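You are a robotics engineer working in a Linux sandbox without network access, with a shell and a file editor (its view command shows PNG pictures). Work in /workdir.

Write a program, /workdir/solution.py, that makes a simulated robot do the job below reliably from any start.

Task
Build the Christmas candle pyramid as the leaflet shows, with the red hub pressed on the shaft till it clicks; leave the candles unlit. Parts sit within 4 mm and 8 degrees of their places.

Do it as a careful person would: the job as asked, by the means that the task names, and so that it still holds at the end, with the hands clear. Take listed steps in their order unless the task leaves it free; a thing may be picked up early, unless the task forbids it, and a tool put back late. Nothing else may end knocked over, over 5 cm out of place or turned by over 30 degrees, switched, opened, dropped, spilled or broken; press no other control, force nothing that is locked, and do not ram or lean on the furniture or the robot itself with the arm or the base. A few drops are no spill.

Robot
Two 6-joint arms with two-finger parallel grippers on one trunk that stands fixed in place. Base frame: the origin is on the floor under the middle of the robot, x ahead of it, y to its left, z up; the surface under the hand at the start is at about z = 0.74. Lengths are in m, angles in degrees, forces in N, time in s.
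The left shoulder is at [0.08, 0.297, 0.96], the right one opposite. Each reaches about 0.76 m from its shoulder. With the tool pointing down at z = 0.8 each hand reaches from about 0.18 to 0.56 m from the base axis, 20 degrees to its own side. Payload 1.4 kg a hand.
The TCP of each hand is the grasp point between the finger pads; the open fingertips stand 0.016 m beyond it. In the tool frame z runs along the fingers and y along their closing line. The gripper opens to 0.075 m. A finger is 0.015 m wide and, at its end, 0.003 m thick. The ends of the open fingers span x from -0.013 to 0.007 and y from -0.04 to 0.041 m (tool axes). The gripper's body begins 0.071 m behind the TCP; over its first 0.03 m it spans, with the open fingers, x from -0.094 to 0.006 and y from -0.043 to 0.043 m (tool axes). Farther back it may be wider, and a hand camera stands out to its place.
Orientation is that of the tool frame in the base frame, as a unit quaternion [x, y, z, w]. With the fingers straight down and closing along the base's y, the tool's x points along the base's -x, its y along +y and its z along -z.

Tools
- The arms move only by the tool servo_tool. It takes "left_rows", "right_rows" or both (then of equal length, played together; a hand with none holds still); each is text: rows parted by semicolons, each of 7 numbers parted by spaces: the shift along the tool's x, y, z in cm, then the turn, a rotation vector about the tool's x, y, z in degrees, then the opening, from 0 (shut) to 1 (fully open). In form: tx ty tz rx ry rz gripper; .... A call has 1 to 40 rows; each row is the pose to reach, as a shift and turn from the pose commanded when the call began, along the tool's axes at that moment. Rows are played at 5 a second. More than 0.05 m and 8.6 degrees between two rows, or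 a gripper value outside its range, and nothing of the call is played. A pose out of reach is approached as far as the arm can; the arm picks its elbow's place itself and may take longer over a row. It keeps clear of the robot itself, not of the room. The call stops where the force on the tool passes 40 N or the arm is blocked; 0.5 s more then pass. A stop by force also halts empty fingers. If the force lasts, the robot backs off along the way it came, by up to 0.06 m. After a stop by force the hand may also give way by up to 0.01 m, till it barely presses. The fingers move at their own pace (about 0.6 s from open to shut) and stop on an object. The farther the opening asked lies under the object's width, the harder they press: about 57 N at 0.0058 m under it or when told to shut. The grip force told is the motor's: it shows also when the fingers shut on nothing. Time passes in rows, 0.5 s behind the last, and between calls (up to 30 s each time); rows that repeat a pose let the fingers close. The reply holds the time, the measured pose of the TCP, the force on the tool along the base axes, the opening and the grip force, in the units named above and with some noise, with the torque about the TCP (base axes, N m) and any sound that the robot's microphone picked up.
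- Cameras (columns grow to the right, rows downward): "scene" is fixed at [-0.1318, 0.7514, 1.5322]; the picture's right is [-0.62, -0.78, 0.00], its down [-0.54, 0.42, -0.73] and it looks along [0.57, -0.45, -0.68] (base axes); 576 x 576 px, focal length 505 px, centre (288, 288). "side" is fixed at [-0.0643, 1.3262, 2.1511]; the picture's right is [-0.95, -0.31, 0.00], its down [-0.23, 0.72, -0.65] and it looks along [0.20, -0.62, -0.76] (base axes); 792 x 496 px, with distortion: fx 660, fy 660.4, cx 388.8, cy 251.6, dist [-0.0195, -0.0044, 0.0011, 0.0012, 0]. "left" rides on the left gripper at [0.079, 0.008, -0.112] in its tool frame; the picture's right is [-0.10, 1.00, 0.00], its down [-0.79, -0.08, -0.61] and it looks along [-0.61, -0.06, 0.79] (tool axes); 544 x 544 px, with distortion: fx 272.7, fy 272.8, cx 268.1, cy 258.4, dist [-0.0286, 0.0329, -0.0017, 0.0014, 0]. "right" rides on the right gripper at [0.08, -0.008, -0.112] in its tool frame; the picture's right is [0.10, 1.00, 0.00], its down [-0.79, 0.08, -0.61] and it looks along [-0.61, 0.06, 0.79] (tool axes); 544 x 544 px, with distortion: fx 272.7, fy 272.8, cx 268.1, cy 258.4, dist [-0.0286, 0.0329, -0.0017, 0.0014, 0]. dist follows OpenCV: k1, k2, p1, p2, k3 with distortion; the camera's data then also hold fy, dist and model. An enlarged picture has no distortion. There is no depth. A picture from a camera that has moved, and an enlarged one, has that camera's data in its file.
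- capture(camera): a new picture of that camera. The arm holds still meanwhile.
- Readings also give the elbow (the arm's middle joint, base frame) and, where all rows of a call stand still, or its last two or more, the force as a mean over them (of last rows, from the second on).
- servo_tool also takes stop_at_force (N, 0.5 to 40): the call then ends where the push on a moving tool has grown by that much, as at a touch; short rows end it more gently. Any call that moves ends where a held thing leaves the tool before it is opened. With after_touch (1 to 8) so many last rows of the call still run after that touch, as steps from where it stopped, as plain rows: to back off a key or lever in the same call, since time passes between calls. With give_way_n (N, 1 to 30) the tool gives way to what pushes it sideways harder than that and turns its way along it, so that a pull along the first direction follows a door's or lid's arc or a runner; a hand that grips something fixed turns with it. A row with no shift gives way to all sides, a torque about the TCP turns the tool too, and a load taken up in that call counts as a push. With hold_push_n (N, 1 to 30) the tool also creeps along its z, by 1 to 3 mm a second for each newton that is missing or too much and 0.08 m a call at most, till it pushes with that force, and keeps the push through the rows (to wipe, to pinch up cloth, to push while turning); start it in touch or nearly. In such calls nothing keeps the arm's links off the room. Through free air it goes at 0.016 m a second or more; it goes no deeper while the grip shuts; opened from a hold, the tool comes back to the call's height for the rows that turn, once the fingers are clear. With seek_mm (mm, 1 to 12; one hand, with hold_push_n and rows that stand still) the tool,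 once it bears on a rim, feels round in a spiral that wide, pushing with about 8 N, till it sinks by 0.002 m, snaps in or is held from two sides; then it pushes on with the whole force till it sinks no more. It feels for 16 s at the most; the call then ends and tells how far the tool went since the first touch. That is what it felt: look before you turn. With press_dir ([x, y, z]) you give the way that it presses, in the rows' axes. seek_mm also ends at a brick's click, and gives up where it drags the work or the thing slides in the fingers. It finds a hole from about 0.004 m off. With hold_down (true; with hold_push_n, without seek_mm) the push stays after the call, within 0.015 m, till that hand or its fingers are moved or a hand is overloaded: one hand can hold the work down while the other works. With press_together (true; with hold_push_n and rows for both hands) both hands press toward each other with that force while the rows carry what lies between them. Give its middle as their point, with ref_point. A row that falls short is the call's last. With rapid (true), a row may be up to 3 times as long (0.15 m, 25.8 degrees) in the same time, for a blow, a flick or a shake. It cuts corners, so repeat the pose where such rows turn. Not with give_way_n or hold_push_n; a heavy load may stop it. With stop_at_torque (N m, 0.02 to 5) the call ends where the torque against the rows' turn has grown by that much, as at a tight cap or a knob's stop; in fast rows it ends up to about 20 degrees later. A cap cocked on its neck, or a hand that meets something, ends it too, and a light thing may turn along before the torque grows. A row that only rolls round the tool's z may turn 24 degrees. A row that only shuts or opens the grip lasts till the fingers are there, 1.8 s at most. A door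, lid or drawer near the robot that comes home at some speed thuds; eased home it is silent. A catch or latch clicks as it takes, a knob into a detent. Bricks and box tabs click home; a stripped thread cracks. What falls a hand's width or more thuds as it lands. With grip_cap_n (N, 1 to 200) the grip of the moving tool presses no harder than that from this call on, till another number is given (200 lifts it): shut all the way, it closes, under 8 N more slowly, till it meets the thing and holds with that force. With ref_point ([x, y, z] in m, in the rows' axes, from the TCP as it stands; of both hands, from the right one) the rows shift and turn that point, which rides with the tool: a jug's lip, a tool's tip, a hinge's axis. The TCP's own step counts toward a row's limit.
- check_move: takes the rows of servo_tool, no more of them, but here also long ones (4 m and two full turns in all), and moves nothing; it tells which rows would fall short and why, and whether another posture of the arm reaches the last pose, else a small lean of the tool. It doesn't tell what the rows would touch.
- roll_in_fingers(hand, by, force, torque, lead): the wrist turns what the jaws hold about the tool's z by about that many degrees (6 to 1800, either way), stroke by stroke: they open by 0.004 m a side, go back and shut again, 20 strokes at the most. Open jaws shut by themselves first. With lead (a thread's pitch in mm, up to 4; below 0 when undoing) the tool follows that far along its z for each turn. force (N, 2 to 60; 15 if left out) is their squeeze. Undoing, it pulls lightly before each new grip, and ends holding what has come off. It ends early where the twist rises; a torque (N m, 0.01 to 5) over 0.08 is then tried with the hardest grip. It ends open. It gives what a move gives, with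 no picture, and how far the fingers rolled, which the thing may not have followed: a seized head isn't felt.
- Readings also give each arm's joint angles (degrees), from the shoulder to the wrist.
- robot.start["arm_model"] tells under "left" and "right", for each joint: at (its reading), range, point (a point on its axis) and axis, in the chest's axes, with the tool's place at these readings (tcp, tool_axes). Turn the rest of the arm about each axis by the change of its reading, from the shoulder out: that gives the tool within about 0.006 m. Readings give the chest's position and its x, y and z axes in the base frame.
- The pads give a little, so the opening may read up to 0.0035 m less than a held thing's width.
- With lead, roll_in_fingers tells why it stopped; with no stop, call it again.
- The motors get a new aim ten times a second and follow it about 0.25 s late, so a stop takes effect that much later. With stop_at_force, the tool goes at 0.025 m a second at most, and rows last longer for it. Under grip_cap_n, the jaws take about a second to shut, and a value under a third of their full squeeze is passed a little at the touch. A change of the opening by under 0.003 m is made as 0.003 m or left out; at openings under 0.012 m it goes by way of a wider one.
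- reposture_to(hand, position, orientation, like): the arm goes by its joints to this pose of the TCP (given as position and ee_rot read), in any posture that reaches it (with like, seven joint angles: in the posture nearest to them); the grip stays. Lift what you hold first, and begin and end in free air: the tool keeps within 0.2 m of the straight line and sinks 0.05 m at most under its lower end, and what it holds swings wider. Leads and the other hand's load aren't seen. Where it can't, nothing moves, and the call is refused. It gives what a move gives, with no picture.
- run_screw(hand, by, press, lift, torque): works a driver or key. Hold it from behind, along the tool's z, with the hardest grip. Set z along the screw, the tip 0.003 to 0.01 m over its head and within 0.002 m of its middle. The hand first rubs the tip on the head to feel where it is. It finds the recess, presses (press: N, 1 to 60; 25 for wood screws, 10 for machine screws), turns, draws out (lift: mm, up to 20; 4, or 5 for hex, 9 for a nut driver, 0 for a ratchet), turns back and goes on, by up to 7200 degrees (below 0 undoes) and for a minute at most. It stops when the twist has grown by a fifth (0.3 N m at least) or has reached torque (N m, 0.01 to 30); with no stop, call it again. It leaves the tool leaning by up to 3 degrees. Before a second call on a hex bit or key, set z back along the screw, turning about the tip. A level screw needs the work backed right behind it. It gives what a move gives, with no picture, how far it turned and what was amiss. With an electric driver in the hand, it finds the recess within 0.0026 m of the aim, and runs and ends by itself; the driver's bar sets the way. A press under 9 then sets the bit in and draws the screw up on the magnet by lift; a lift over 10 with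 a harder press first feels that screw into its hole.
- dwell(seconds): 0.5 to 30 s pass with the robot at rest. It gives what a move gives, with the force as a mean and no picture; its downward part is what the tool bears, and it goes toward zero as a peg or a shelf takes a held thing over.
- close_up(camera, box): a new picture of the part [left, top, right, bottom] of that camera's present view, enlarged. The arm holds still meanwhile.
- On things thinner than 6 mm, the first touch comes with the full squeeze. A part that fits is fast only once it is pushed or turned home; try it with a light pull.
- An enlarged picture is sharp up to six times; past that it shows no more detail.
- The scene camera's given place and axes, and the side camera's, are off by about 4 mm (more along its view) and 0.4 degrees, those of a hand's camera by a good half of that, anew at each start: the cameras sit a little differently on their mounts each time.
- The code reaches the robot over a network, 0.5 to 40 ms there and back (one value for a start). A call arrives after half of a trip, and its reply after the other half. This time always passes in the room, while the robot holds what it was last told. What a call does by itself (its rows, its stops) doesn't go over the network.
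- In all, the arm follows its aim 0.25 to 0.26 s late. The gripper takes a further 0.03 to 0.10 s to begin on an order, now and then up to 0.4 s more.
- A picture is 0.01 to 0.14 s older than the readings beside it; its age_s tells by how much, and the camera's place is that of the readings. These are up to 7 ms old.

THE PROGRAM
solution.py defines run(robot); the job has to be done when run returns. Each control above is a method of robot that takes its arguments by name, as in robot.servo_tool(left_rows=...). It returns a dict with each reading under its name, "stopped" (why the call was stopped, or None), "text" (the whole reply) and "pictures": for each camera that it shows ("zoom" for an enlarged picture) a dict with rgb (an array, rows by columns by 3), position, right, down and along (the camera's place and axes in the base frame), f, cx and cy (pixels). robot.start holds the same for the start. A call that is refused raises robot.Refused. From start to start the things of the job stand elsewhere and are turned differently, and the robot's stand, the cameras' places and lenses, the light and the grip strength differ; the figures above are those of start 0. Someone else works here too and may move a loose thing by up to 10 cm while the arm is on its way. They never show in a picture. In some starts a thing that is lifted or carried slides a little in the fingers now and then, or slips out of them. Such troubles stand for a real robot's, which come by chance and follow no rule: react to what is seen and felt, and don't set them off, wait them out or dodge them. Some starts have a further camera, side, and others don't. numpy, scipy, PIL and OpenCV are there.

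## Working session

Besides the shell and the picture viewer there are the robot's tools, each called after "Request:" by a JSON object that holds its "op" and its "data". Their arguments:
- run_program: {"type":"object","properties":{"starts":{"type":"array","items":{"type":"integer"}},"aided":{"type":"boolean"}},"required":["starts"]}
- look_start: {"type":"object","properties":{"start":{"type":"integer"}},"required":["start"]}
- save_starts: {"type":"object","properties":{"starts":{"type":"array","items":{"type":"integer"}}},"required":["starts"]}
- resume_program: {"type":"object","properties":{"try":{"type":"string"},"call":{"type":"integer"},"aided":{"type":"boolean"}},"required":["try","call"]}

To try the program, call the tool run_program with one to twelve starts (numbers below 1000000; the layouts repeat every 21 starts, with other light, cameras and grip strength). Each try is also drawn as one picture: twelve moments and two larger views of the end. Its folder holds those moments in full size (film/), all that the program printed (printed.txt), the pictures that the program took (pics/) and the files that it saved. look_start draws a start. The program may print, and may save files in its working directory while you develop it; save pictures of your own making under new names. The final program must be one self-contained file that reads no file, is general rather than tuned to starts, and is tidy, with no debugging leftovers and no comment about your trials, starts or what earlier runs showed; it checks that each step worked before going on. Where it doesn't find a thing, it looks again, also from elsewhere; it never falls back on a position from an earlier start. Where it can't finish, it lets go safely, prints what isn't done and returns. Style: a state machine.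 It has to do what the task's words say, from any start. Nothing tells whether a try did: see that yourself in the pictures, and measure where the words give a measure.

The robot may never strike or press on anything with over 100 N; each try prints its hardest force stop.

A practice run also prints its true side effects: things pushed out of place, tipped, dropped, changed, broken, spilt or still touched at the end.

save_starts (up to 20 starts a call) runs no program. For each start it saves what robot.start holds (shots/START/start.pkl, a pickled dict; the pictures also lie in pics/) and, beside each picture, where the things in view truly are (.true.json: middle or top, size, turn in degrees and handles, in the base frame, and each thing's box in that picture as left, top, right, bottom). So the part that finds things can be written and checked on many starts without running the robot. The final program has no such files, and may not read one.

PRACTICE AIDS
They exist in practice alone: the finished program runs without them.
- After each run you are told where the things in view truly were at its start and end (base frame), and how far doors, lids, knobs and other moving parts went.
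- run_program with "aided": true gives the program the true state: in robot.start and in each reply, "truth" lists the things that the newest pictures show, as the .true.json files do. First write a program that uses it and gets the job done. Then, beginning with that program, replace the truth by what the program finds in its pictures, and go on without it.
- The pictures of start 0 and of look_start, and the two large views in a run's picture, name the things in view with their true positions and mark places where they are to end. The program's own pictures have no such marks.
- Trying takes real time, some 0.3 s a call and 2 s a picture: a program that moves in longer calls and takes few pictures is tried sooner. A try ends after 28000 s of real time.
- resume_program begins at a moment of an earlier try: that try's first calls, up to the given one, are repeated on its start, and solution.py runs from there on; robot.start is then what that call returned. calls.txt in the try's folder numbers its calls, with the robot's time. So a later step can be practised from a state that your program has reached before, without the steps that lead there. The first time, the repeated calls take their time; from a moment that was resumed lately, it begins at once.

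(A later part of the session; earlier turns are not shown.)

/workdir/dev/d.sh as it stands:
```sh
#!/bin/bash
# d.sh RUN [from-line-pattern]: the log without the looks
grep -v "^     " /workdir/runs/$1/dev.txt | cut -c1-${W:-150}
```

Request:
{"op": "run_program", "data": {"starts": [0,1,2,3,4,5,7,9,10,12,13,19]}}

```text
start 0: the program ran to its end; ended at 909 s after 584 calls; force stops 0; side effects: pyramid tree on the floor; picture: runs/033_start0/film.png
truly, at the start (base frame, m): eight-sided pyramid base middle [0.52, 0.21, 0.758], turned -90.0 degrees; white turntable middle [0.565, -0.109, 0.84], turned -90.0 degrees; wooden snowman middle [0.294, 0.41, 0.769], turned 92.0 degrees; wooden fir tree middle [0.34, 0.473, 0.782], turned 13.0 degrees; wooden fir tree middle [0.314, 0.17, 0.782], turned 150.0 degrees; turned pillar middle [0.432, 0.072, 0.819], turned -90.0 degrees; turned pillar middle [0.432, 0.026, 0.819], turned -90.0 degrees; turned pillar middle [0.432, -0.02, 0.819], turned -90.0 degrees; turned pillar middle [0.432, -0.066, 0.819], turned -90.0 degrees; top cross middle [0.565, 0.018, 0.761], turned -90.0 degrees; fan paddle middle [0.433, 0.53, 0.771], turned -90.0 degrees; fan paddle middle [0.354, 0.597, 0.749], turned -87.0 degrees; fan paddle middle [0.454, 0.395, 0.756], turned -12.0 degrees; fan paddle middle [0.569, 0.53, 0.771], turned -90.0 degrees; fan paddle middle [0.569, 0.455, 0.771], turned -90.0 degrees; fan paddle middle [0.569, 0.38, 0.771], turned -90.0 degrees
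truly, at the end (base frame, m): eight-sided pyramid base middle [0.52, 0.21, 0.758], turned -90.0 degrees; white turntable middle [0.52, 0.208, 0.845], turned -49.0 degrees; wooden snowman middle [0.494, 0.186, 0.8], turned -52.0 degrees; wooden fir tree middle [-0.073, 1.016, 0.012], turned -171.0 degrees; wooden fir tree middle [0.553, 0.198, 0.804], turned 152.0 degrees; turned pillar middle [0.432, 0.072, 0.819], turned -90.0 degrees; turned pillar middle [0.432, 0.026, 0.819], turned -90.0 degrees; turned pillar middle [0.432, -0.02, 0.819], turned -90.0 degrees; turned pillar middle [0.432, -0.066, 0.819], turned -90.0 degrees; top cross middle [0.565, 0.018, 0.761], turned -90.0 degrees; fan paddle middle [0.433, 0.53, 0.771], turned -90.0 degrees; fan paddle middle [0.354, 0.597, 0.749], turned -87.0 degrees; fan paddle middle [0.454, 0.395, 0.756], turned -12.0 degrees; fan paddle middle [0.569, 0.53, 0.771], turned -90.0 degrees; fan paddle middle [0.569, 0.455, 0.771], turned -90.0 degrees; fan paddle middle [0.569, 0.38, 0.771], turned -90.0 degrees
Not done: tree (1), pillar (4), cross (1), candle (4), hub (1), paddle (6), pressing the hub. Last trouble: not in sight: tree.
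seated 3 troubles 10 calls 584

start 1: the program ran to its end; ended at 3087 s after 2386 calls; force stops 0; side effects: none; picture: runs/033_start1/film.png
truly, at the start (base frame, m): eight-sided pyramid base middle [0.47, 0.01, 0.758], turned -90.0 degrees; white turntable middle [0.515, -0.309, 0.84], turned -90.0 degrees; wooden snowman middle [0.364, 0.15, 0.778], turned -140.0 degrees; wooden fir tree middle [0.291, 0.253, 0.782], turned 111.0 degrees; wooden fir tree middle [0.246, -0.11, 0.773], turned 93.0 degrees; turned pillar middle [0.382, -0.128, 0.819], turned -90.0 degrees; turned pillar middle [0.382, -0.174, 0.819], turned -90.0 degrees; turned pillar middle [0.382, -0.22, 0.819], turned -90.0 degrees; turned pillar middle [0.382, -0.266, 0.819], turned -90.0 degrees; top cross middle [0.515, -0.182, 0.761], turned -90.0 degrees; fan paddle middle [0.383, 0.33, 0.771], turned -90.0 degrees; fan paddle middle [0.383, 0.255, 0.771], turned -90.0 degrees; fan paddle middle [0.266, 0.163, 0.759], turned -128.0 degrees; fan paddle middle [0.519, 0.33, 0.771], turned -90.0 degrees; fan paddle middle [0.519, 0.255, 0.771], turned -90.0 degrees; fan paddle middle [0.519, 0.18, 0.771], turned -90.0 degrees
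truly, at the end (base frame, m): eight-sided pyramid base middle [0.466, 0.026, 0.758], turned -89.0 degrees; white turntable middle [0.467, 0.028, 0.845], turned -28.0 degrees; wooden snowman middle [0.451, -0.003, 0.801], turned -27.0 degrees; wooden fir tree middle [0.448, 0.057, 0.804], turned 146.0 degrees; wooden fir tree middle [0.502, 0.028, 0.804], turned 125.0 degrees; turned pillar middle [0.523, 0.074, 0.825], turned -74.0 degrees; turned pillar middle [0.42, 0.083, 0.825], turned -74.0 degrees; turned pillar middle [0.426, -0.015, 0.826], turned -104.0 degrees; turned pillar middle [0.519, -0.025, 0.824], turned -44.0 degrees; top cross middle [0.468, 0.029, 0.901], turned -100.0 degrees; fan paddle middle [0.403, 0.06, 0.94], turned 65.0 degrees; fan paddle middle [0.248, 0.17, 0.752], turned -53.0 degrees; fan paddle middle [0.527, 0.071, 0.939], turned -55.0 degrees; fan paddle middle [0.533, 0.0, 0.94], turned -115.0 degrees; fan paddle middle [0.409, -0.011, 0.941], turned 125.0 degrees; small red candle middle [0.465, 0.112, 0.792], turned -75.0 degrees
Not done: turntable (1), snowman (1), tree (2), pillar (4), cross (1), candle (1), paddle (2). Last trouble: not in sight: candle, tree, tree, cross, turntable, snowman.
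seated 8 troubles 21 calls 2385

start 2: the program ran to its end; ended at 1674 s after 1295 calls; force stops 0; side effects: pyramid vane on the floor; picture: runs/033_start2/film.png
truly, at the start (base frame, m): eight-sided pyramid base middle [0.526, 0.065, 0.758], turned -89.0 degrees; white turntable middle [0.579, -0.253, 0.84], turned -89.0 degrees; wooden snowman middle [0.289, 0.277, 0.769], turned -111.0 degrees; wooden fir tree middle [0.362, 0.116, 0.785], turned -22.0 degrees; wooden fir tree middle [0.326, 0.004, 0.782], turned -3.0 degrees; turned pillar middle [0.441, -0.076, 0.819], turned -89.0 degrees; turned pillar middle [0.442, -0.122, 0.819], turned -89.0 degrees; turned pillar middle [0.444, -0.168, 0.819], turned -89.0 degrees; turned pillar middle [0.445, -0.214, 0.819], turned -89.0 degrees; top cross middle [0.576, -0.126, 0.761], turned -89.0 degrees; fan paddle middle [0.384, 0.391, 0.771], turned -48.0 degrees; fan paddle middle [0.432, 0.307, 0.771], turned -89.0 degrees; fan paddle middle [0.434, 0.232, 0.771], turned -89.0 degrees; fan paddle middle [0.566, 0.386, 0.771], turned -89.0 degrees; fan paddle middle [0.568, 0.311, 0.771], turned -89.0 degrees; fan paddle middle [0.57, 0.236, 0.771], turned -89.0 degrees
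truly, at the end (base frame, m): eight-sided pyramid base middle [0.464, 0.111, 0.763], turned -79.0 degrees; white turntable middle [0.514, 0.096, 0.859], turned -35.0 degrees; wooden snowman middle [0.419, 0.131, 0.784], turned 153.0 degrees; wooden fir tree middle [0.409, 0.197, 0.785], turned 12.0 degrees; wooden fir tree middle [0.474, 0.066, 0.813], turned 119.0 degrees; turned pillar middle [0.575, 0.169, 0.772], turned -75.0 degrees; turned pillar middle [0.399, 0.143, 0.83], turned -34.0 degrees; turned pillar middle [0.602, 0.04, 0.763], turned 84.0 degrees; turned pillar middle [0.423, 0.05, 0.828], turned -34.0 degrees; top cross middle [0.507, 0.097, 0.829], turned -130.0 degrees; fan paddle middle [-0.054, 0.611, 0.01], turned -152.0 degrees; fan paddle middle [0.6, 0.125, 0.936], turned -66.0 degrees; fan paddle middle [0.341, 0.234, 0.772], turned -37.0 degrees; fan paddle middle [0.594, 0.054, 0.936], turned -124.0 degrees; fan paddle middle [0.405, 0.51, 0.756], turned 124.0 degrees; fan paddle middle [0.367, 0.331, 0.769], turned -161.0 degrees
Not done: turntable (1), pillar (3), cross (1), candle (2), paddle (4). Last trouble: not in sight: pillar, pillar, cross, turntable.
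seated 9 troubles 12 calls 1295

start 3: the program ran to its end; ended at 1869 s after 1629 calls; force stops 0; side effects: pyramid vane on the floor; picture: runs/033_start3/film.png
truly, at the start (base frame, m): eight-sided pyramid base middle [0.566, 0.218, 0.758], turned -90.0 degrees; white turntable middle [0.612, -0.101, 0.84], turned -90.0 degrees; wooden snowman middle [0.508, 0.439, 0.778], turned 148.0 degrees; wooden fir tree middle [0.37, 0.534, 0.782], turned -152.0 degrees; wooden fir tree middle [0.377, -0.04, 0.782], turned -35.0 degrees; turned pillar middle [0.479, 0.079, 0.819], turned -90.0 degrees; turned pillar middle [0.479, 0.033, 0.819], turned -90.0 degrees; turned pillar middle [0.479, -0.013, 0.819], turned -90.0 degrees; turned pillar middle [0.479, -0.059, 0.819], turned -90.0 degrees; top cross middle [0.612, 0.026, 0.761], turned -90.0 degrees; fan paddle middle [0.478, 0.537, 0.771], turned -90.0 degrees; fan paddle middle [0.351, 0.397, 0.751], turned -171.0 degrees; fan paddle middle [0.478, 0.387, 0.771], turned -90.0 degrees; fan paddle middle [0.614, 0.538, 0.771], turned -90.0 degrees; fan paddle middle [0.614, 0.463, 0.771], turned -90.0 degrees; fan paddle middle [0.614, 0.388, 0.771], turned -90.0 degrees
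truly, at the end (base frame, m): eight-sided pyramid base middle [0.582, 0.147, 0.758], turned -95.0 degrees; white turntable middle [0.583, 0.147, 0.845], turned 131.0 degrees; wooden snowman middle [0.609, 0.17, 0.8], turned 121.0 degrees; wooden fir tree middle [0.589, 0.113, 0.805], turned 139.0 degrees; wooden fir tree middle [0.561, 0.21, 0.785], turned -19.0 degrees; turned pillar middle [0.629, 0.091, 0.825], turned -79.0 degrees; turned pillar middle [0.637, 0.195, 0.824], turned -87.0 degrees; turned pillar middle [0.534, 0.203, 0.824], turned -47.0 degrees; turned pillar middle [0.525, 0.099, 0.825], turned -80.0 degrees; top cross middle [0.582, 0.147, 0.894], turned -95.0 degrees; fan paddle middle [0.53, 0.485, 0.767], turned -93.0 degrees; fan paddle middle [0.018, 0.675, 0.01], turned 175.0 degrees; fan paddle middle [0.633, 0.095, 0.939], turned -137.0 degrees; fan paddle middle [0.653, 0.471, 0.771], turned -93.0 degrees; fan paddle middle [0.637, 0.406, 0.775], turned 70.0 degrees; fan paddle middle [0.654, 0.164, 0.939], turned -77.0 degrees
Not done: snowman (1), tree (2), paddle (4). Last trouble: not in sight: snowman.
seated 13 troubles 11 calls 1629

start 4: the program ran to its end; ended at 2015 s after 1761 calls; force stops 0; side effects: gift towel was pushed out of place; picture: runs/033_start4/film.png
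truly, at the start (base frame, m): eight-sided pyramid base middle [0.579, 0.066, 0.758], turned -90.0 degrees; white turntable middle [0.625, -0.253, 0.84], turned -90.0 degrees; wooden snowman middle [0.335, 0.15, 0.769], turned 55.0 degrees; wooden fir tree middle [0.38, 0.205, 0.782], turned -103.0 degrees; wooden fir tree middle [0.373, -0.109, 0.782], turned 100.0 degrees; turned pillar middle [0.492, -0.073, 0.819], turned -90.0 degrees; turned pillar middle [0.492, -0.119, 0.819], turned -90.0 degrees; turned pillar middle [0.492, -0.165, 0.819], turned -90.0 degrees; turned pillar middle [0.492, -0.211, 0.819], turned -90.0 degrees; top cross middle [0.625, -0.126, 0.761], turned -90.0 degrees; fan paddle middle [0.411, 0.41, 0.754], turned -3.0 degrees; fan paddle middle [0.49, 0.31, 0.771], turned -90.0 degrees; fan paddle middle [0.491, 0.235, 0.771], turned -90.0 degrees; fan paddle middle [0.631, 0.407, 0.762], turned 73.0 degrees; fan paddle middle [0.626, 0.311, 0.771], turned -90.0 degrees; fan paddle middle [0.627, 0.236, 0.771], turned -90.0 degrees
truly, at the end (base frame, m): eight-sided pyramid base middle [0.578, -0.036, 0.758], turned -87.0 degrees; white turntable middle [0.579, -0.036, 0.845], turned -29.0 degrees; wooden snowman middle [0.562, -0.067, 0.801], turned 15.0 degrees; wooden fir tree middle [0.56, -0.006, 0.805], turned 136.0 degrees; wooden fir tree middle [0.613, -0.035, 0.804], turned 137.0 degrees; turned pillar middle [0.627, 0.019, 0.824], turned -42.0 degrees; turned pillar middle [0.529, -0.091, 0.824], turned -71.0 degrees; turned pillar middle [0.523, 0.013, 0.824], turned -72.0 degrees; turned pillar middle [0.633, -0.086, 0.824], turned -101.0 degrees; top cross middle [0.578, -0.036, 0.894], turned -87.0 degrees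; fan paddle middle [0.359, 0.281, 0.755], turned -1.0 degrees; fan paddle middle [0.64, 0.003, 0.939], turned -58.0 degrees; fan paddle middle [0.643, -0.069, 0.939], turned -118.0 degrees; fan paddle middle [0.519, -0.074, 0.94], turned 122.0 degrees; fan paddle middle [0.604, 0.225, 0.774], turned -10.0 degrees; fan paddle middle [0.612, 0.15, 0.77], turned -77.0 degrees
Not done: snowman (1), paddle (5). Last trouble: not in sight: snowman.
seated 14 troubles 14 calls 1761

start 5: the program ran to its end; ended at 1668 s after 1288 calls; force stops 0; side effects: none; picture: runs/033_start5/film.png
truly, at the start (base frame, m): eight-sided pyramid base middle [0.526, 0.054, 0.758], turned -91.0 degrees; white turntable middle [0.568, -0.265, 0.84], turned -91.0 degrees; wooden snowman middle [0.344, 0.27, 0.778], turned 106.0 degrees; wooden fir tree middle [0.29, 0.253, 0.773], turned -1.0 degrees; wooden fir tree middle [0.305, 0.034, 0.773], turned 158.0 degrees; turned pillar middle [0.436, -0.083, 0.819], turned -91.0 degrees; turned pillar middle [0.436, -0.129, 0.819], turned -91.0 degrees; turned pillar middle [0.436, -0.175, 0.819], turned -91.0 degrees; turned pillar middle [0.435, -0.221, 0.819], turned -91.0 degrees; top cross middle [0.569, -0.138, 0.761], turned -91.0 degrees; fan paddle middle [0.441, 0.375, 0.771], turned -91.0 degrees; fan paddle middle [0.44, 0.3, 0.771], turned -91.0 degrees; fan paddle middle [0.317, 0.157, 0.753], turned 148.0 degrees; fan paddle middle [0.577, 0.374, 0.771], turned -91.0 degrees; fan paddle middle [0.576, 0.299, 0.771], turned -91.0 degrees; fan paddle middle [0.576, 0.224, 0.771], turned -91.0 degrees
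truly, at the end (base frame, m): eight-sided pyramid base middle [0.441, -0.029, 0.758], turned -80.0 degrees; white turntable middle [0.458, -0.041, 0.856], turned 4.0 degrees; wooden snowman middle [0.444, -0.052, 0.801], turned 37.0 degrees; wooden fir tree middle [0.42, -0.078, 0.801], turned -174.0 degrees; wooden fir tree middle [0.461, 0.052, 0.779], turned 145.0 degrees; turned pillar middle [0.484, 0.031, 0.824], turned -65.0 degrees; turned pillar middle [0.512, -0.08, 0.826], turned -65.0 degrees; turned pillar middle [0.409, -0.097, 0.826], turned -49.0 degrees; turned pillar middle [0.381, 0.013, 0.824], turned -62.0 degrees; top cross middle [0.463, -0.045, 0.899], turned -81.0 degrees; fan paddle middle [0.509, -0.109, 0.939], turned -145.0 degrees; fan paddle middle [0.54, -0.044, 0.942], turned -86.0 degrees; fan paddle middle [0.08, 0.19, 0.055], turned -6.0 degrees; fan paddle middle [0.445, 0.499, 0.749], turned 47.0 degrees; fan paddle middle [0.501, 0.013, 0.954], turned -27.0 degrees; fan paddle middle [0.466, 0.154, 0.772], turned -56.0 degrees
Not done: turntable (1), snowman (1), tree (2), pillar (2), cross (1), paddle (4). Last trouble: not in sight: pillar, pillar, cross, snowman.
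seated 9 troubles 10 calls 1288

start 7: the program ran to its end; ended at 2185 s after 2126 calls; force stops 0; side effects: none; picture: runs/033_start7/film.png
truly, at the start (base frame, m): eight-sided pyramid base middle [0.563, 0.163, 0.758], turned 90.0 degrees; white turntable middle [0.555, -0.164, 0.84], turned -92.0 degrees; wooden snowman middle [0.409, 0.263, 0.778], turned -7.0 degrees; wooden fir tree middle [0.349, 0.394, 0.782], turned -85.0 degrees; wooden fir tree middle [0.404, 0.088, 0.782], turned 140.0 degrees; turned pillar middle [0.428, 0.021, 0.819], turned -92.0 degrees; turned pillar middle [0.427, -0.024, 0.819], turned -92.0 degrees; turned pillar middle [0.425, -0.07, 0.819], turned -92.0 degrees; turned pillar middle [0.424, -0.116, 0.819], turned -92.0 degrees; top cross middle [0.559, -0.037, 0.761], turned -92.0 degrees; fan paddle middle [0.403, 0.494, 0.772], turned -134.0 degrees; fan paddle middle [0.441, 0.404, 0.771], turned -92.0 degrees; fan paddle middle [0.356, 0.327, 0.764], turned -107.0 degrees; fan paddle middle [0.579, 0.475, 0.771], turned -92.0 degrees; fan paddle middle [0.577, 0.4, 0.771], turned -92.0 degrees; fan paddle middle [0.574, 0.325, 0.771], turned -92.0 degrees
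truly, at the end (base frame, m): eight-sided pyramid base middle [0.519, 0.169, 0.758], turned 92.0 degrees; white turntable middle [0.519, 0.169, 0.845], turned -88.0 degrees; wooden snowman middle [0.484, 0.168, 0.8], turned -83.0 degrees; wooden fir tree middle [0.536, 0.2, 0.804], turned 15.0 degrees; wooden fir tree middle [0.537, 0.14, 0.805], turned 99.0 degrees; turned pillar middle [0.569, 0.223, 0.824], turned -69.0 degrees; turned pillar middle [0.573, 0.119, 0.824], turned -73.0 degrees; turned pillar middle [0.465, 0.219, 0.824], turned -73.0 degrees; turned pillar middle [0.469, 0.115, 0.824], turned -59.0 degrees; top cross middle [0.519, 0.169, 0.894], turned -88.0 degrees; fan paddle middle [0.518, 0.241, 0.94], turned 1.0 degrees; fan paddle middle [0.52, 0.097, 0.94], turned -179.0 degrees; fan paddle middle [0.457, 0.204, 0.94], turned 61.0 degrees; fan paddle middle [0.581, 0.206, 0.94], turned -59.0 degrees; fan paddle middle [0.582, 0.134, 0.94], turned -119.0 degrees; fan paddle middle [0.457, 0.133, 0.94], turned 121.0 degrees
The pyramid is built.
seated 20 troubles 11 calls 2126

start 9: the program ran to its end; ended at 1577 s after 1263 calls; force stops 0; side effects: none; picture: runs/033_start9/film.png
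truly, at the start (base frame, m): eight-sided pyramid base middle [0.52, 0.06, 0.758], turned -90.0 degrees; white turntable middle [0.565, -0.259, 0.84], turned -90.0 degrees; wooden snowman middle [0.325, 0.208, 0.778], turned -14.0 degrees; wooden fir tree middle [0.29, 0.139, 0.773], turned -115.0 degrees; wooden fir tree middle [0.314, -0.174, 0.782], turned -164.0 degrees; turned pillar middle [0.432, -0.078, 0.819], turned -90.0 degrees; turned pillar middle [0.432, -0.124, 0.819], turned -90.0 degrees; turned pillar middle [0.432, -0.17, 0.819], turned -90.0 degrees; turned pillar middle [0.432, -0.216, 0.819], turned -90.0 degrees; top cross middle [0.565, -0.132, 0.761], turned -90.0 degrees; fan paddle middle [0.349, 0.436, 0.756], turned -48.0 degrees; fan paddle middle [0.433, 0.305, 0.771], turned -90.0 degrees; fan paddle middle [0.433, 0.23, 0.771], turned -90.0 degrees; fan paddle middle [0.495, 0.384, 0.771], turned 118.0 degrees; fan paddle middle [0.569, 0.305, 0.771], turned -90.0 degrees; fan paddle middle [0.569, 0.23, 0.771], turned -90.0 degrees
truly, at the end (base frame, m): eight-sided pyramid base middle [0.502, 0.04, 0.758], turned -85.0 degrees; white turntable middle [0.503, 0.04, 0.845], turned -56.0 degrees; wooden snowman middle [0.478, 0.068, 0.791], turned 14.0 degrees; wooden fir tree middle [0.529, 0.129, 0.779], turned -53.0 degrees; wooden fir tree middle [0.534, 0.025, 0.804], turned -159.0 degrees; turned pillar middle [0.549, 0.097, 0.824], turned -70.0 degrees; turned pillar middle [0.454, -0.016, 0.824], turned -70.0 degrees; turned pillar middle [0.446, 0.087, 0.825], turned -41.0 degrees; turned pillar middle [0.558, -0.007, 0.824], turned -63.0 degrees; top cross middle [0.502, 0.04, 0.894], turned -85.0 degrees; fan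 paddle middle [0.345, 0.39, 0.758], turned -66.0 degrees; fan paddle middle [0.575, 0.045, 0.939], turned -85.0 degrees; fan paddle middle [0.41, 0.216, 0.77], turned -90.0 degrees; fan paddle middle [0.468, 0.366, 0.774], turned 26.0 degrees; fan paddle middle [0.544, -0.019, 0.939], turned -145.0 degrees; fan paddle middle [0.543, 0.218, 0.771], turned -91.0 degrees
Not done: snowman (1), tree (1), paddle (4). Last trouble: not in sight: snowman.
seated 14 troubles 11 calls 1263

start 10: the program ran to its end; ended at 1616 s after 1431 calls; force stops 0; side effects: none; picture: runs/033_start10/film.png
truly, at the start (base frame, m): eight-sided pyramid base middle [0.52, 0.06, 0.758], turned -90.0 degrees; white turntable middle [0.565, -0.259, 0.84], turned -90.0 degrees; wooden snowman middle [0.313, 0.107, 0.778], turned 145.0 degrees; wooden fir tree middle [0.427, 0.183, 0.761], turned -142.0 degrees; wooden fir tree middle [0.3, 0.057, 0.773], turned -11.0 degrees; turned pillar middle [0.432, -0.078, 0.819], turned -90.0 degrees; turned pillar middle [0.432, -0.124, 0.819], turned -90.0 degrees; turned pillar middle [0.432, -0.17, 0.819], turned -90.0 degrees; turned pillar middle [0.432, -0.216, 0.819], turned -90.0 degrees; top cross middle [0.565, -0.132, 0.761], turned -90.0 degrees; fan paddle middle [0.433, 0.38, 0.771], turned -90.0 degrees; fan paddle middle [0.433, 0.305, 0.771], turned -90.0 degrees; fan paddle middle [0.288, 0.325, 0.752], turned -58.0 degrees; fan paddle middle [0.605, 0.386, 0.756], turned 47.0 degrees; fan paddle middle [0.616, 0.233, 0.756], turned 175.0 degrees; fan paddle middle [0.497, 0.204, 0.762], turned -89.0 degrees
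truly, at the end (base frame, m): eight-sided pyramid base middle [0.517, 0.06, 0.758], turned -89.0 degrees; white turntable middle [0.517, 0.06, 0.845], turned -93.0 degrees; wooden snowman middle [0.482, 0.061, 0.8], turned -92.0 degrees; wooden fir tree middle [0.533, 0.029, 0.805], turned 30.0 degrees; wooden fir tree middle [0.536, 0.089, 0.804], turned 0.0 degrees; turned pillar middle [0.569, 0.112, 0.824], turned -71.0 degrees; turned pillar middle [0.464, 0.111, 0.824], turned -76.0 degrees; turned pillar middle [0.467, 0.007, 0.824], turned -78.0 degrees; turned pillar middle [0.571, 0.009, 0.824], turned -77.0 degrees; top cross middle [0.517, 0.06, 0.894], turned -89.0 degrees; fan paddle middle [0.51, -0.011, 0.94], turned 174.0 degrees; fan paddle middle [0.576, 0.018, 0.94], turned -126.0 degrees; fan paddle middle [0.583, 0.089, 0.94], turned -66.0 degrees; fan paddle middle [0.525, 0.131, 0.94], turned -6.0 degrees; fan paddle middle [0.452, 0.03, 0.94], turned 114.0 degrees; fan paddle middle [0.459, 0.102, 0.94], turned 54.0 degrees
The pyramid is built.
seated 20 troubles 2 calls 1431

start 12: the program ran to its end; ended at 1108 s after 1037 calls; force stops 0; side effects: none; picture: runs/033_start12/film.png
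truly, at the start (base frame, m): eight-sided pyramid base middle [0.52, 0.16, 0.758], turned -90.0 degrees; white turntable middle [0.565, -0.159, 0.84], turned -90.0 degrees; wooden snowman middle [0.358, 0.216, 0.781], turned -90.0 degrees; wooden fir tree middle [0.292, 0.22, 0.773], turned 0.0 degrees; wooden fir tree middle [0.363, -0.082, 0.782], turned -168.0 degrees; turned pillar middle [0.432, 0.022, 0.819], turned -90.0 degrees; turned pillar middle [0.432, -0.024, 0.819], turned -90.0 degrees; turned pillar middle [0.432, -0.07, 0.819], turned -90.0 degrees; turned pillar middle [0.432, -0.116, 0.819], turned -90.0 degrees; top cross middle [0.565, -0.032, 0.761], turned -90.0 degrees; fan paddle middle [0.433, 0.48, 0.771], turned -90.0 degrees; fan paddle middle [0.466, 0.383, 0.756], turned -164.0 degrees; fan paddle middle [0.298, 0.334, 0.756], turned 9.0 degrees; fan paddle middle [0.588, 0.497, 0.766], turned 109.0 degrees; fan paddle middle [0.569, 0.405, 0.771], turned -90.0 degrees; fan paddle middle [0.569, 0.33, 0.771], turned -90.0 degrees
truly, at the end (base frame, m): eight-sided pyramid base middle [0.513, 0.16, 0.758], turned -87.0 degrees; white turntable middle [0.513, 0.159, 0.845], turned -28.0 degrees; wooden snowman middle [0.497, 0.129, 0.8], turned -24.0 degrees; wooden fir tree middle [0.495, 0.189, 0.805], turned 147.0 degrees; wooden fir tree middle [0.548, 0.161, 0.804], turned 76.0 degrees; turned pillar middle [0.563, 0.214, 0.824], turned -52.0 degrees; turned pillar middle [0.568, 0.11, 0.824], turned -61.0 degrees; turned pillar middle [0.463, 0.105, 0.824], turned -81.0 degrees; turned pillar middle [0.458, 0.209, 0.824], turned -62.0 degrees; top cross middle [0.513, 0.16, 0.894], turned -87.0 degrees; fan paddle middle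 [0.574, 0.197, 0.94], turned -58.0 degrees; fan paddle middle [0.452, 0.12, 0.94], turned 122.0 degrees; fan paddle middle [0.538, -0.161, 0.762], turned -60.0 degrees; fan paddle middle [0.45, 0.192, 0.94], turned 62.0 degrees; fan paddle middle [0.577, 0.125, 0.939], turned -118.0 degrees; fan paddle middle [0.516, 0.086, 0.939], turned -178.0 degrees
Not done: paddle (1). Last trouble: the arm has fallen short.
seated 19 troubles 10 calls 1037

start 13: the program ran to its end; ended at 2149 s after 2030 calls; force stops 1, the hardest at 40 N; side effects: none; picture: runs/033_start13/film.png
truly, at the start (base frame, m): eight-sided pyramid base middle [0.571, 0.108, 0.758], turned -88.0 degrees; white turntable middle [0.629, -0.209, 0.84], turned -88.0 degrees; wooden snowman middle [0.407, 0.158, 0.781], turned -88.0 degrees; wooden fir tree middle [0.351, 0.414, 0.782], turned 114.0 degrees; wooden fir tree middle [0.368, 0.017, 0.782], turned 108.0 degrees; turned pillar middle [0.488, -0.033, 0.819], turned -88.0 degrees; turned pillar middle [0.49, -0.079, 0.819], turned -88.0 degrees; turned pillar middle [0.492, -0.125, 0.819], turned -88.0 degrees; turned pillar middle [0.494, -0.171, 0.819], turned -88.0 degrees; top cross middle [0.623, -0.082, 0.761], turned -88.0 degrees; fan paddle middle [0.407, 0.507, 0.756], turned -25.0 degrees; fan paddle middle [0.474, 0.349, 0.771], turned -88.0 degrees; fan paddle middle [0.338, 0.285, 0.752], turned -65.0 degrees; fan paddle middle [0.607, 0.43, 0.771], turned -88.0 degrees; fan paddle middle [0.642, 0.355, 0.762], turned -98.0 degrees; fan paddle middle [0.538, 0.258, 0.761], turned 40.0 degrees
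truly, at the end (base frame, m): eight-sided pyramid base middle [0.57, 0.111, 0.758], turned -88.0 degrees; white turntable middle [0.571, 0.11, 0.845], turned 21.0 degrees; wooden snowman middle [0.583, 0.078, 0.8], turned 24.0 degrees; wooden fir tree middle [0.536, 0.116, 0.805], turned -141.0 degrees; wooden fir tree middle [0.592, 0.138, 0.804], turned -128.0 degrees; turned pillar middle [0.62, 0.165, 0.824], turned -81.0 degrees; turned pillar middle [0.625, 0.061, 0.824], turned -14.0 degrees; turned pillar middle [0.52, 0.057, 0.824], turned -74.0 degrees; turned pillar middle [0.516, 0.161, 0.824], turned -48.0 degrees; top cross middle [0.571, 0.111, 0.894], turned -88.0 degrees; fan paddle middle [0.63, 0.068, 0.939], turned -126.0 degrees; fan paddle middle [0.579, 0.181, 0.94], turned -6.0 degrees; fan paddle middle [0.506, 0.08, 0.94], turned 114.0 degrees; fan paddle middle [0.637, 0.139, 0.939], turned -66.0 degrees; fan paddle middle [0.565, 0.038, 0.939], turned 174.0 degrees; fan paddle middle [0.538, 0.258, 0.761], turned 39.0 degrees
Not done: snowman (1), tree (1), paddle (2). Last trouble: no grip brings the snowman to its place.
seated 16 troubles 14 calls 2030

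start 19: the program ran to its end; ended at 963 s after 831 calls; force stops 0; side effects: none; picture: runs/033_start19/film.png
truly, at the start (base frame, m): eight-sided pyramid base middle [0.601, 0.089, 0.758], turned -3.0 degrees; white turntable middle [0.609, -0.259, 0.84], turned -91.0 degrees; wooden snowman middle [0.465, 0.171, 0.778], turned -7.0 degrees; wooden fir tree middle [0.377, 0.302, 0.782], turned 102.0 degrees; wooden fir tree middle [0.439, 0.053, 0.782], turned 125.0 degrees; turned pillar middle [0.48, -0.076, 0.819], turned -91.0 degrees; turned pillar middle [0.479, -0.122, 0.819], turned -91.0 degrees; turned pillar middle [0.478, -0.168, 0.819], turned -91.0 degrees; turned pillar middle [0.477, -0.214, 0.819], turned -91.0 degrees; top cross middle [0.612, -0.132, 0.761], turned -91.0 degrees; fan paddle middle [0.441, 0.396, 0.772], turned -125.0 degrees; fan paddle middle [0.486, 0.307, 0.771], turned -91.0 degrees; fan paddle middle [0.485, 0.232, 0.771], turned -91.0 degrees; fan paddle middle [0.657, 0.4, 0.755], turned -91.0 degrees; fan paddle middle [0.623, 0.267, 0.771], turned -150.0 degrees; fan paddle middle [0.353, 0.135, 0.751], turned -174.0 degrees
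truly, at the end (base frame, m): eight-sided pyramid base middle [0.566, 0.079, 0.758], turned -58.0 degrees; white turntable middle [0.566, 0.079, 0.845], turned -122.0 degrees; wooden snowman middle [0.536, 0.097, 0.8], turned -118.0 degrees; wooden fir tree middle [0.597, 0.095, 0.804], turned 54.0 degrees; wooden fir tree middle [0.565, 0.044, 0.804], turned 86.0 degrees; turned pillar middle [0.638, 0.063, 0.824], turned -127.0 degrees; turned pillar middle [0.494, 0.095, 0.824], turned -122.0 degrees; turned pillar middle [0.582, 0.151, 0.824], turned -93.0 degrees; turned pillar middle [0.55, 0.007, 0.824], turned -132.0 degrees; top cross middle [0.566, 0.078, 0.894], turned -58.0 degrees; fan paddle middle [0.441, 0.398, 0.772], turned -123.0 degrees; fan paddle middle [0.487, 0.307, 0.771], turned -91.0 degrees; fan paddle middle [0.485, 0.232, 0.771], turned -91.0 degrees; fan paddle middle [0.657, 0.4, 0.755], turned -91.0 degrees; fan paddle middle [0.624, 0.267, 0.771], turned -148.0 degrees; fan paddle middle [0.353, 0.135, 0.751], turned -174.0 degrees
Not done: snowman (1), candle (4), hub (1), paddle (6), pressing the hub. Last trouble: no grip brings the snowman to its place.
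seated 8 troubles 10 calls 831
```

```bash
cd /workdir; for s in 0 1 2 3 4 5 7 9 10 12 13 19; do echo "--- $s"; awk '/^== /{st=$2" "$4} /^   route/{rt=$2} /^!! /{print st, rt, substr($0,11,150)}' runs/033_start$s/dev.txt | uniq -f2 -c | head -n 16; done
```

```text
--- 0
      2 take 182 tree  Lost('the tree is not where it was') 
      1 put 304 tree  Stopped('stopped in row 1 (left hand): the held thing left the tool; the commanded pose is now the measured one') 
      7 survey 311 tree  NoWay('not in sight: tree') 
--- 1
      2 put 298 pillar  Blocked('it does not go in') 
      1 steer 1113 paddle  Stopped('stopped in row 4 (left hand): the held thing left the tool; the commanded pose is now the measured one') 
      3 survey 1120 paddle  NoWay('not in sight: candle') 
      1 plan 1323 paddle  NoWay('no grip brings the paddle to its place') 
      1 put 1514 paddle  NoWay('out of reach') 
      2 plan 1530 paddle  NoWay('no grip brings the paddle to its place') 
      1 put 1693 paddle  NoWay('out of reach') 
      1 put 1899 snowman  Stopped('stopped in row 17 (right hand): the arm was blocked (forearm on something outside); the commanded pose is now the measured one') 
      1 plan 2004 snowman  NoWay('no free place for the hand') 
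      1 recover 2007 snowman  Stopped('the arm has fallen short') 
      1 plan 2017 snowman  Lost('the snowman is not where it was') 
      1 survey 2032 snowman  NoWay('not in sight: tree, cross') 
      1 take 2190 pillar  Lost('the pillar is not where it was') 
      1 survey 2229 pillar  NoWay('not in sight: cross, snowman') 
      1 survey 2267 pillar  NoWay('not in sight: candle, cross, snowman') 
      1 survey 2306 pillar  NoWay('not in sight: candle, pillar, cross, snowman') 
--- 2
      2 plan 96 turntable  Stopped('the arm has fallen short') 
      1 put 897 paddle  Stopped('stopped in row 10 (left hand): the held thing left the tool; the commanded pose is now the measured one') 
      1 survey 904 paddle  NoWay('not in sight: candle, pillar, pillar, pillar, cross, turntable, paddle') 
      1 survey 982 paddle  NoWay('not in sight: candle, pillar, pillar, cross, turntable') 
      2 survey 1021 paddle  NoWay('not in sight: candle, pillar, cross, turntable') 
      1 survey 1099 paddle  NoWay('not in sight: candle, pillar, pillar, cross, turntable') 
      2 survey 1138 paddle  NoWay('not in sight: candle, pillar, pillar, pillar, cross, turntable') 
      2 survey 1216 paddle  NoWay('not in sight: pillar, pillar, cross, turntable') 
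--- 3
      1 put 127 snowman  Blocked('it does not go in') 
      1 put 1231 paddle  Stopped('stopped in row 11 (left hand): the held thing left the tool; the commanded pose is now the measured one') 
      1 survey 1238 paddle  NoWay('not in sight: candle, candle, pillar, pillar, turntable') 
      1 survey 1299 paddle  NoWay('not in sight: snowman') 
      1 survey 1338 paddle  NoWay('not in sight: candle, pillar, snowman') 
      6 survey 1377 paddle  NoWay('not in sight: snowman') 
--- 4
      1 take 171 tree  Lost('the tree is not where it was') 
      2 put 297 tree  Blocked('it does not go in') 
      1 put 848 candle  Blocked('it does not go in') 
      1 put 1354 paddle  Stopped('stopped in row 14 (left hand): the held thing left the tool; the commanded pose is now the measured one') 
      1 survey 1361 paddle  NoWay('not in sight: tree, snowman') 
      1 plan 1477 snowman  NoWay('no grip brings the snowman to its place') 
      1 survey 1481 snowman  NoWay('not in sight: snowman') 
      1 plan 1558 snowman  NoWay('no grip brings the snowman to its place') 
      1 survey 1562 snowman  NoWay('not in sight: snowman') 
      1 survey 1601 snowman  NoWay('not in sight: tree') 
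      2 plan 1678 snowman  NoWay('no grip brings the snowman to its place') 
      1 survey 1721 snowman  NoWay('not in sight: snowman') 
--- 5
      1 put 890 paddle  Stopped('stopped in row 17 (left hand): the held thing left the tool; the commanded pose is now the measured one') 
      1 survey 897 paddle  NoWay('not in sight: pillar, pillar, pillar, pillar, turntable, paddle') 
      1 survey 975 paddle  NoWay('not in sight: pillar, pillar, cross, snowman') 
      2 survey 1014 paddle  NoWay('not in sight: pillar, pillar, cross, snowman, paddle, paddle') 
      1 survey 1092 paddle  NoWay('not in sight: candle, pillar, pillar, cross, snowman, paddle') 
      1 survey 1131 paddle  NoWay('not in sight: candle, pillar, pillar, cross, snowman') 
      1 survey 1170 paddle  NoWay('not in sight: pillar, pillar, cross, snowman') 
      1 survey 1209 paddle  NoWay('not in sight: pillar, pillar, pillar, tree, cross, snowman') 
      1 survey 1248 paddle  NoWay('not in sight: pillar, pillar, cross, snowman') 
--- 7
      1 put 209 tree  Blocked('it does not go in') 
      4 put 903 candle  Blocked('it does not go in') 
      1 plan 1353 candle  NoWay('no grip brings the candle to its place') 
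      1 take 1392 candle  Lost('the candle is not where it was') 
      1 put 1484 candle  Stopped('the arm has fallen short') 
      1 put 1758 paddle  Lost('the paddle is not where it was') 
      1 put 1787 paddle  NoWay('out of reach') 
      1 put 1963 paddle  Lost('the paddle is not where it was') 
--- 9
      1 take 134 tree  Lost('the tree is not where it was') 
      1 put 865 paddle  Stopped('stopped in row 4 (left hand): the held thing left the tool; the commanded pose is now the measured one') 
      1 put 944 paddle  Stopped('stopped in row 8 (left hand): the held thing left the tool; the commanded pose is now the measured one') 
      8 survey 951 paddle  NoWay('not in sight: snowman') 
--- 10
      1 put 531 candle  Blocked('it does not go in') 
      1 hand_over 1242 paddle  Stopped('stopped in row 4 (left hand): the held thing left the tool; the commanded pose is now the measured one') 
--- 12
      2 hand_over 974 paddle  NoWay('no free way') 
      8 hand_over 993 paddle  Stopped('the arm has fallen short') 
--- 13
      2 put 266 tree  Blocked('it does not go in') 
      2 put 823 candle  Blocked('it does not go in') 
      1 put 1433 paddle  NoWay('out of reach') 
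      1 take 1492 paddle  Stopped('stopped in row 2 (left hand): the force on the tool passed its limit at 40 N (the readings are from after the stop); the commanded pose is n
      1 survey 1507 paddle  NoWay('not in sight: tree') 
      4 take 1583 paddle  Lost('the paddle is not where it was') 
      1 survey 1910 paddle  NoWay('not in sight: snowman') 
      2 plan 1986 snowman  NoWay('no grip brings the snowman to its place') 
--- 19
      1 steer 456 candle  NoWay('out of reach') 
      9 plan 511 snowman  NoWay('no grip brings the snowman to its place') 
```

```bash
cd /workdir; W=170 dev/d.sh 033_start2 | awk '/== choose call 8[0-9][0-9]/{p=1} p' | head -n 60; cat runs/033_start2/calls.txt | sed -n 880,900p | cut -c1-200
```

```text
== choose call 812 cpu 123
== plan call 812 cpu 123
   route paddle 10.8 [('left', 42, array([30.,  0., 23.]))] turn 0 3.4s
== take call 812 cpu 126
   grasp miss [-0.27 -1.01 -0.29] [-2.15 -0.85  1.66]
   width 9.1 10.3
   twin [4.16 1.07]
== plan call 823 cpu 127
   route paddle 12.8 [] turn 0 0.0s
== put call 823 cpu 127
   put left lean 41 [ 18.3   -3.91 178.47] 12.7
   eyes 2 [array([ 0.83,  0.04, -0.55]), array([-0.02,  0.84, -0.55])] 0.2797203282476177
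   twin [5.32 1.47]
   at [  1.2   2.4 -16.5] [1.2  0.39 0.28] short [0.13 1.2  0.37] [-6.9   5.57 -3.63]
   at [ 0.36  0.3  -1.77] [-0.15 -0.5   0.6 ] short [0.47 0.66 2.57] [ 5.77 -3.84  2.11]
   at [-0.88 -0.19  1.7 ] [-0.32  0.55 -0.22] short [-1.65 -0.35 -0.14] [-0.49  0.11 -0.31]
   at [-0.46  0.04 12.47] [-0.01 -0.08  0.46] short [-0.95  0.88  3.86] [-5.3   3.43 -1.  ]
   twin [6.17 4.96]
   final [ 0.2   0.49 -1.26  2.33 -2.46 -0.25] at [18.7  -0.46  8.25]
== verify call 848 cpu 128
== choose call 848 cpu 128
== plan call 848 cpu 128
   route paddle 10.8 [('left', 42, array([30.,  0., 23.]))] turn 0 3.1s
== take call 848 cpu 131
   grasp miss [-0.8  -0.29  0.7 ] [-3.77 -1.71  1.32]
   width 9.1 10.3
   twin [3.34 0.34]
== plan call 860 cpu 132
   route paddle 12.7 [] turn 0 0.0s
== put call 860 cpu 132
   put left lean 45 [ 13.55 -21.43 177.86] 12.7
   eyes 2 [array([ 0.46, -0.74, -0.5 ]), array([ 0.47,  0.66, -0.59])] 0.2771127354478038
   twin [5.57 2.14]
   at [ -2.45  -0.23 -16.22] [ 4.06  1.77 -0.39] short [-1.54 -1.77 -0.84] [-1.3  -0.27 -0.43]
   at [-1.69 -1.34 -5.91] [0.02 0.02 0.3 ] short [-1.2  -0.45 -0.54] [-6.58  3.46 -2.03]
   at [-0.38  0.43  6.29] [-0.12 -0.52  0.3 ] short [-1.26 -0.32  2.69] [-2.73  1.47 -1.75]
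   at [ 0.19  0.79 12.68] [1.63 0.16 0.16] short [-1.85  0.29  0.64] [-3.16  1.47  4.74]
   twin [6.04 5.04]
   final [ 0.39  0.18 -0.95 -1.37 -2.43  0.24] at [  9.07 -16.56   7.95]
== verify call 885 cpu 134
== choose call 885 cpu 134
== plan call 885 cpu 134
   route paddle 6.8 [('left', 44, array([30., -1., 22.]))] turn 0 2.4s
== take call 885 cpu 136
   grasp miss [ 1.39  1.41 -0.55] [-3.18  0.68 -0.46]
   width 10.4 12.454502723353606
== plan call 897 cpu 137
   route paddle 10.7 [] turn 0 0.0s
== put call 897 cpu 137
   put left lean 44 [ -4.28 -24.37 177.63] 10.7
   SOUND thud, thud
!! trouble Stopped('stopped in row 10 (left hand): the held thing left the tool; the commanded pose is now the measured one') 
== recover call 898 cpu 137
   settle left [ 0.1  -0.1   0.    0.04  0.   -0.11] [0. 0. 0. 0. 0. 0.] 0.7999999999999545 None
   settle right [0. 0. 0. 0. 0. 0.] [0. 0. 0. 0. 0. 0.] 0.7000000000000455 None
== survey call 904 cpu 137
   confirm base 0.73/1034 [-2.35 -2.1   0.29  0.07 -0.01  1.57]
   confirm paddle 0.02/367 [ 0.08 -1.79  3.18 -2.82  0.68  3.15]
   confirm paddle 0.06/352 [ 2.02  0.45  1.82  2.97  0.81 -1.27]
   confirm paddle 0.00/219 [-0.48  0.55  0.32 -0.49  0.76 -0.49]
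880 921.1 s servo_tool
881 922.8 s servo_tool
882 922.8 s capture
883 922.9 s capture
884 922.9 s close_up
885 923.0 s close_up
886 930.2 s servo_tool
887 934.2 s servo_tool
888 934.2 s capture
889 934.3 s close_up
890 935.8 s servo_tool
891 937.1 s servo_tool
892 937.1 s capture
893 937.2 s close_up
894 938.4 s servo_tool
895 940.2 s servo_tool
896 940.2 s capture
897 940.3 s close_up
898 943.0 s servo_tool
899 944.5 s dwell
900 945.7 s servo_tool
```

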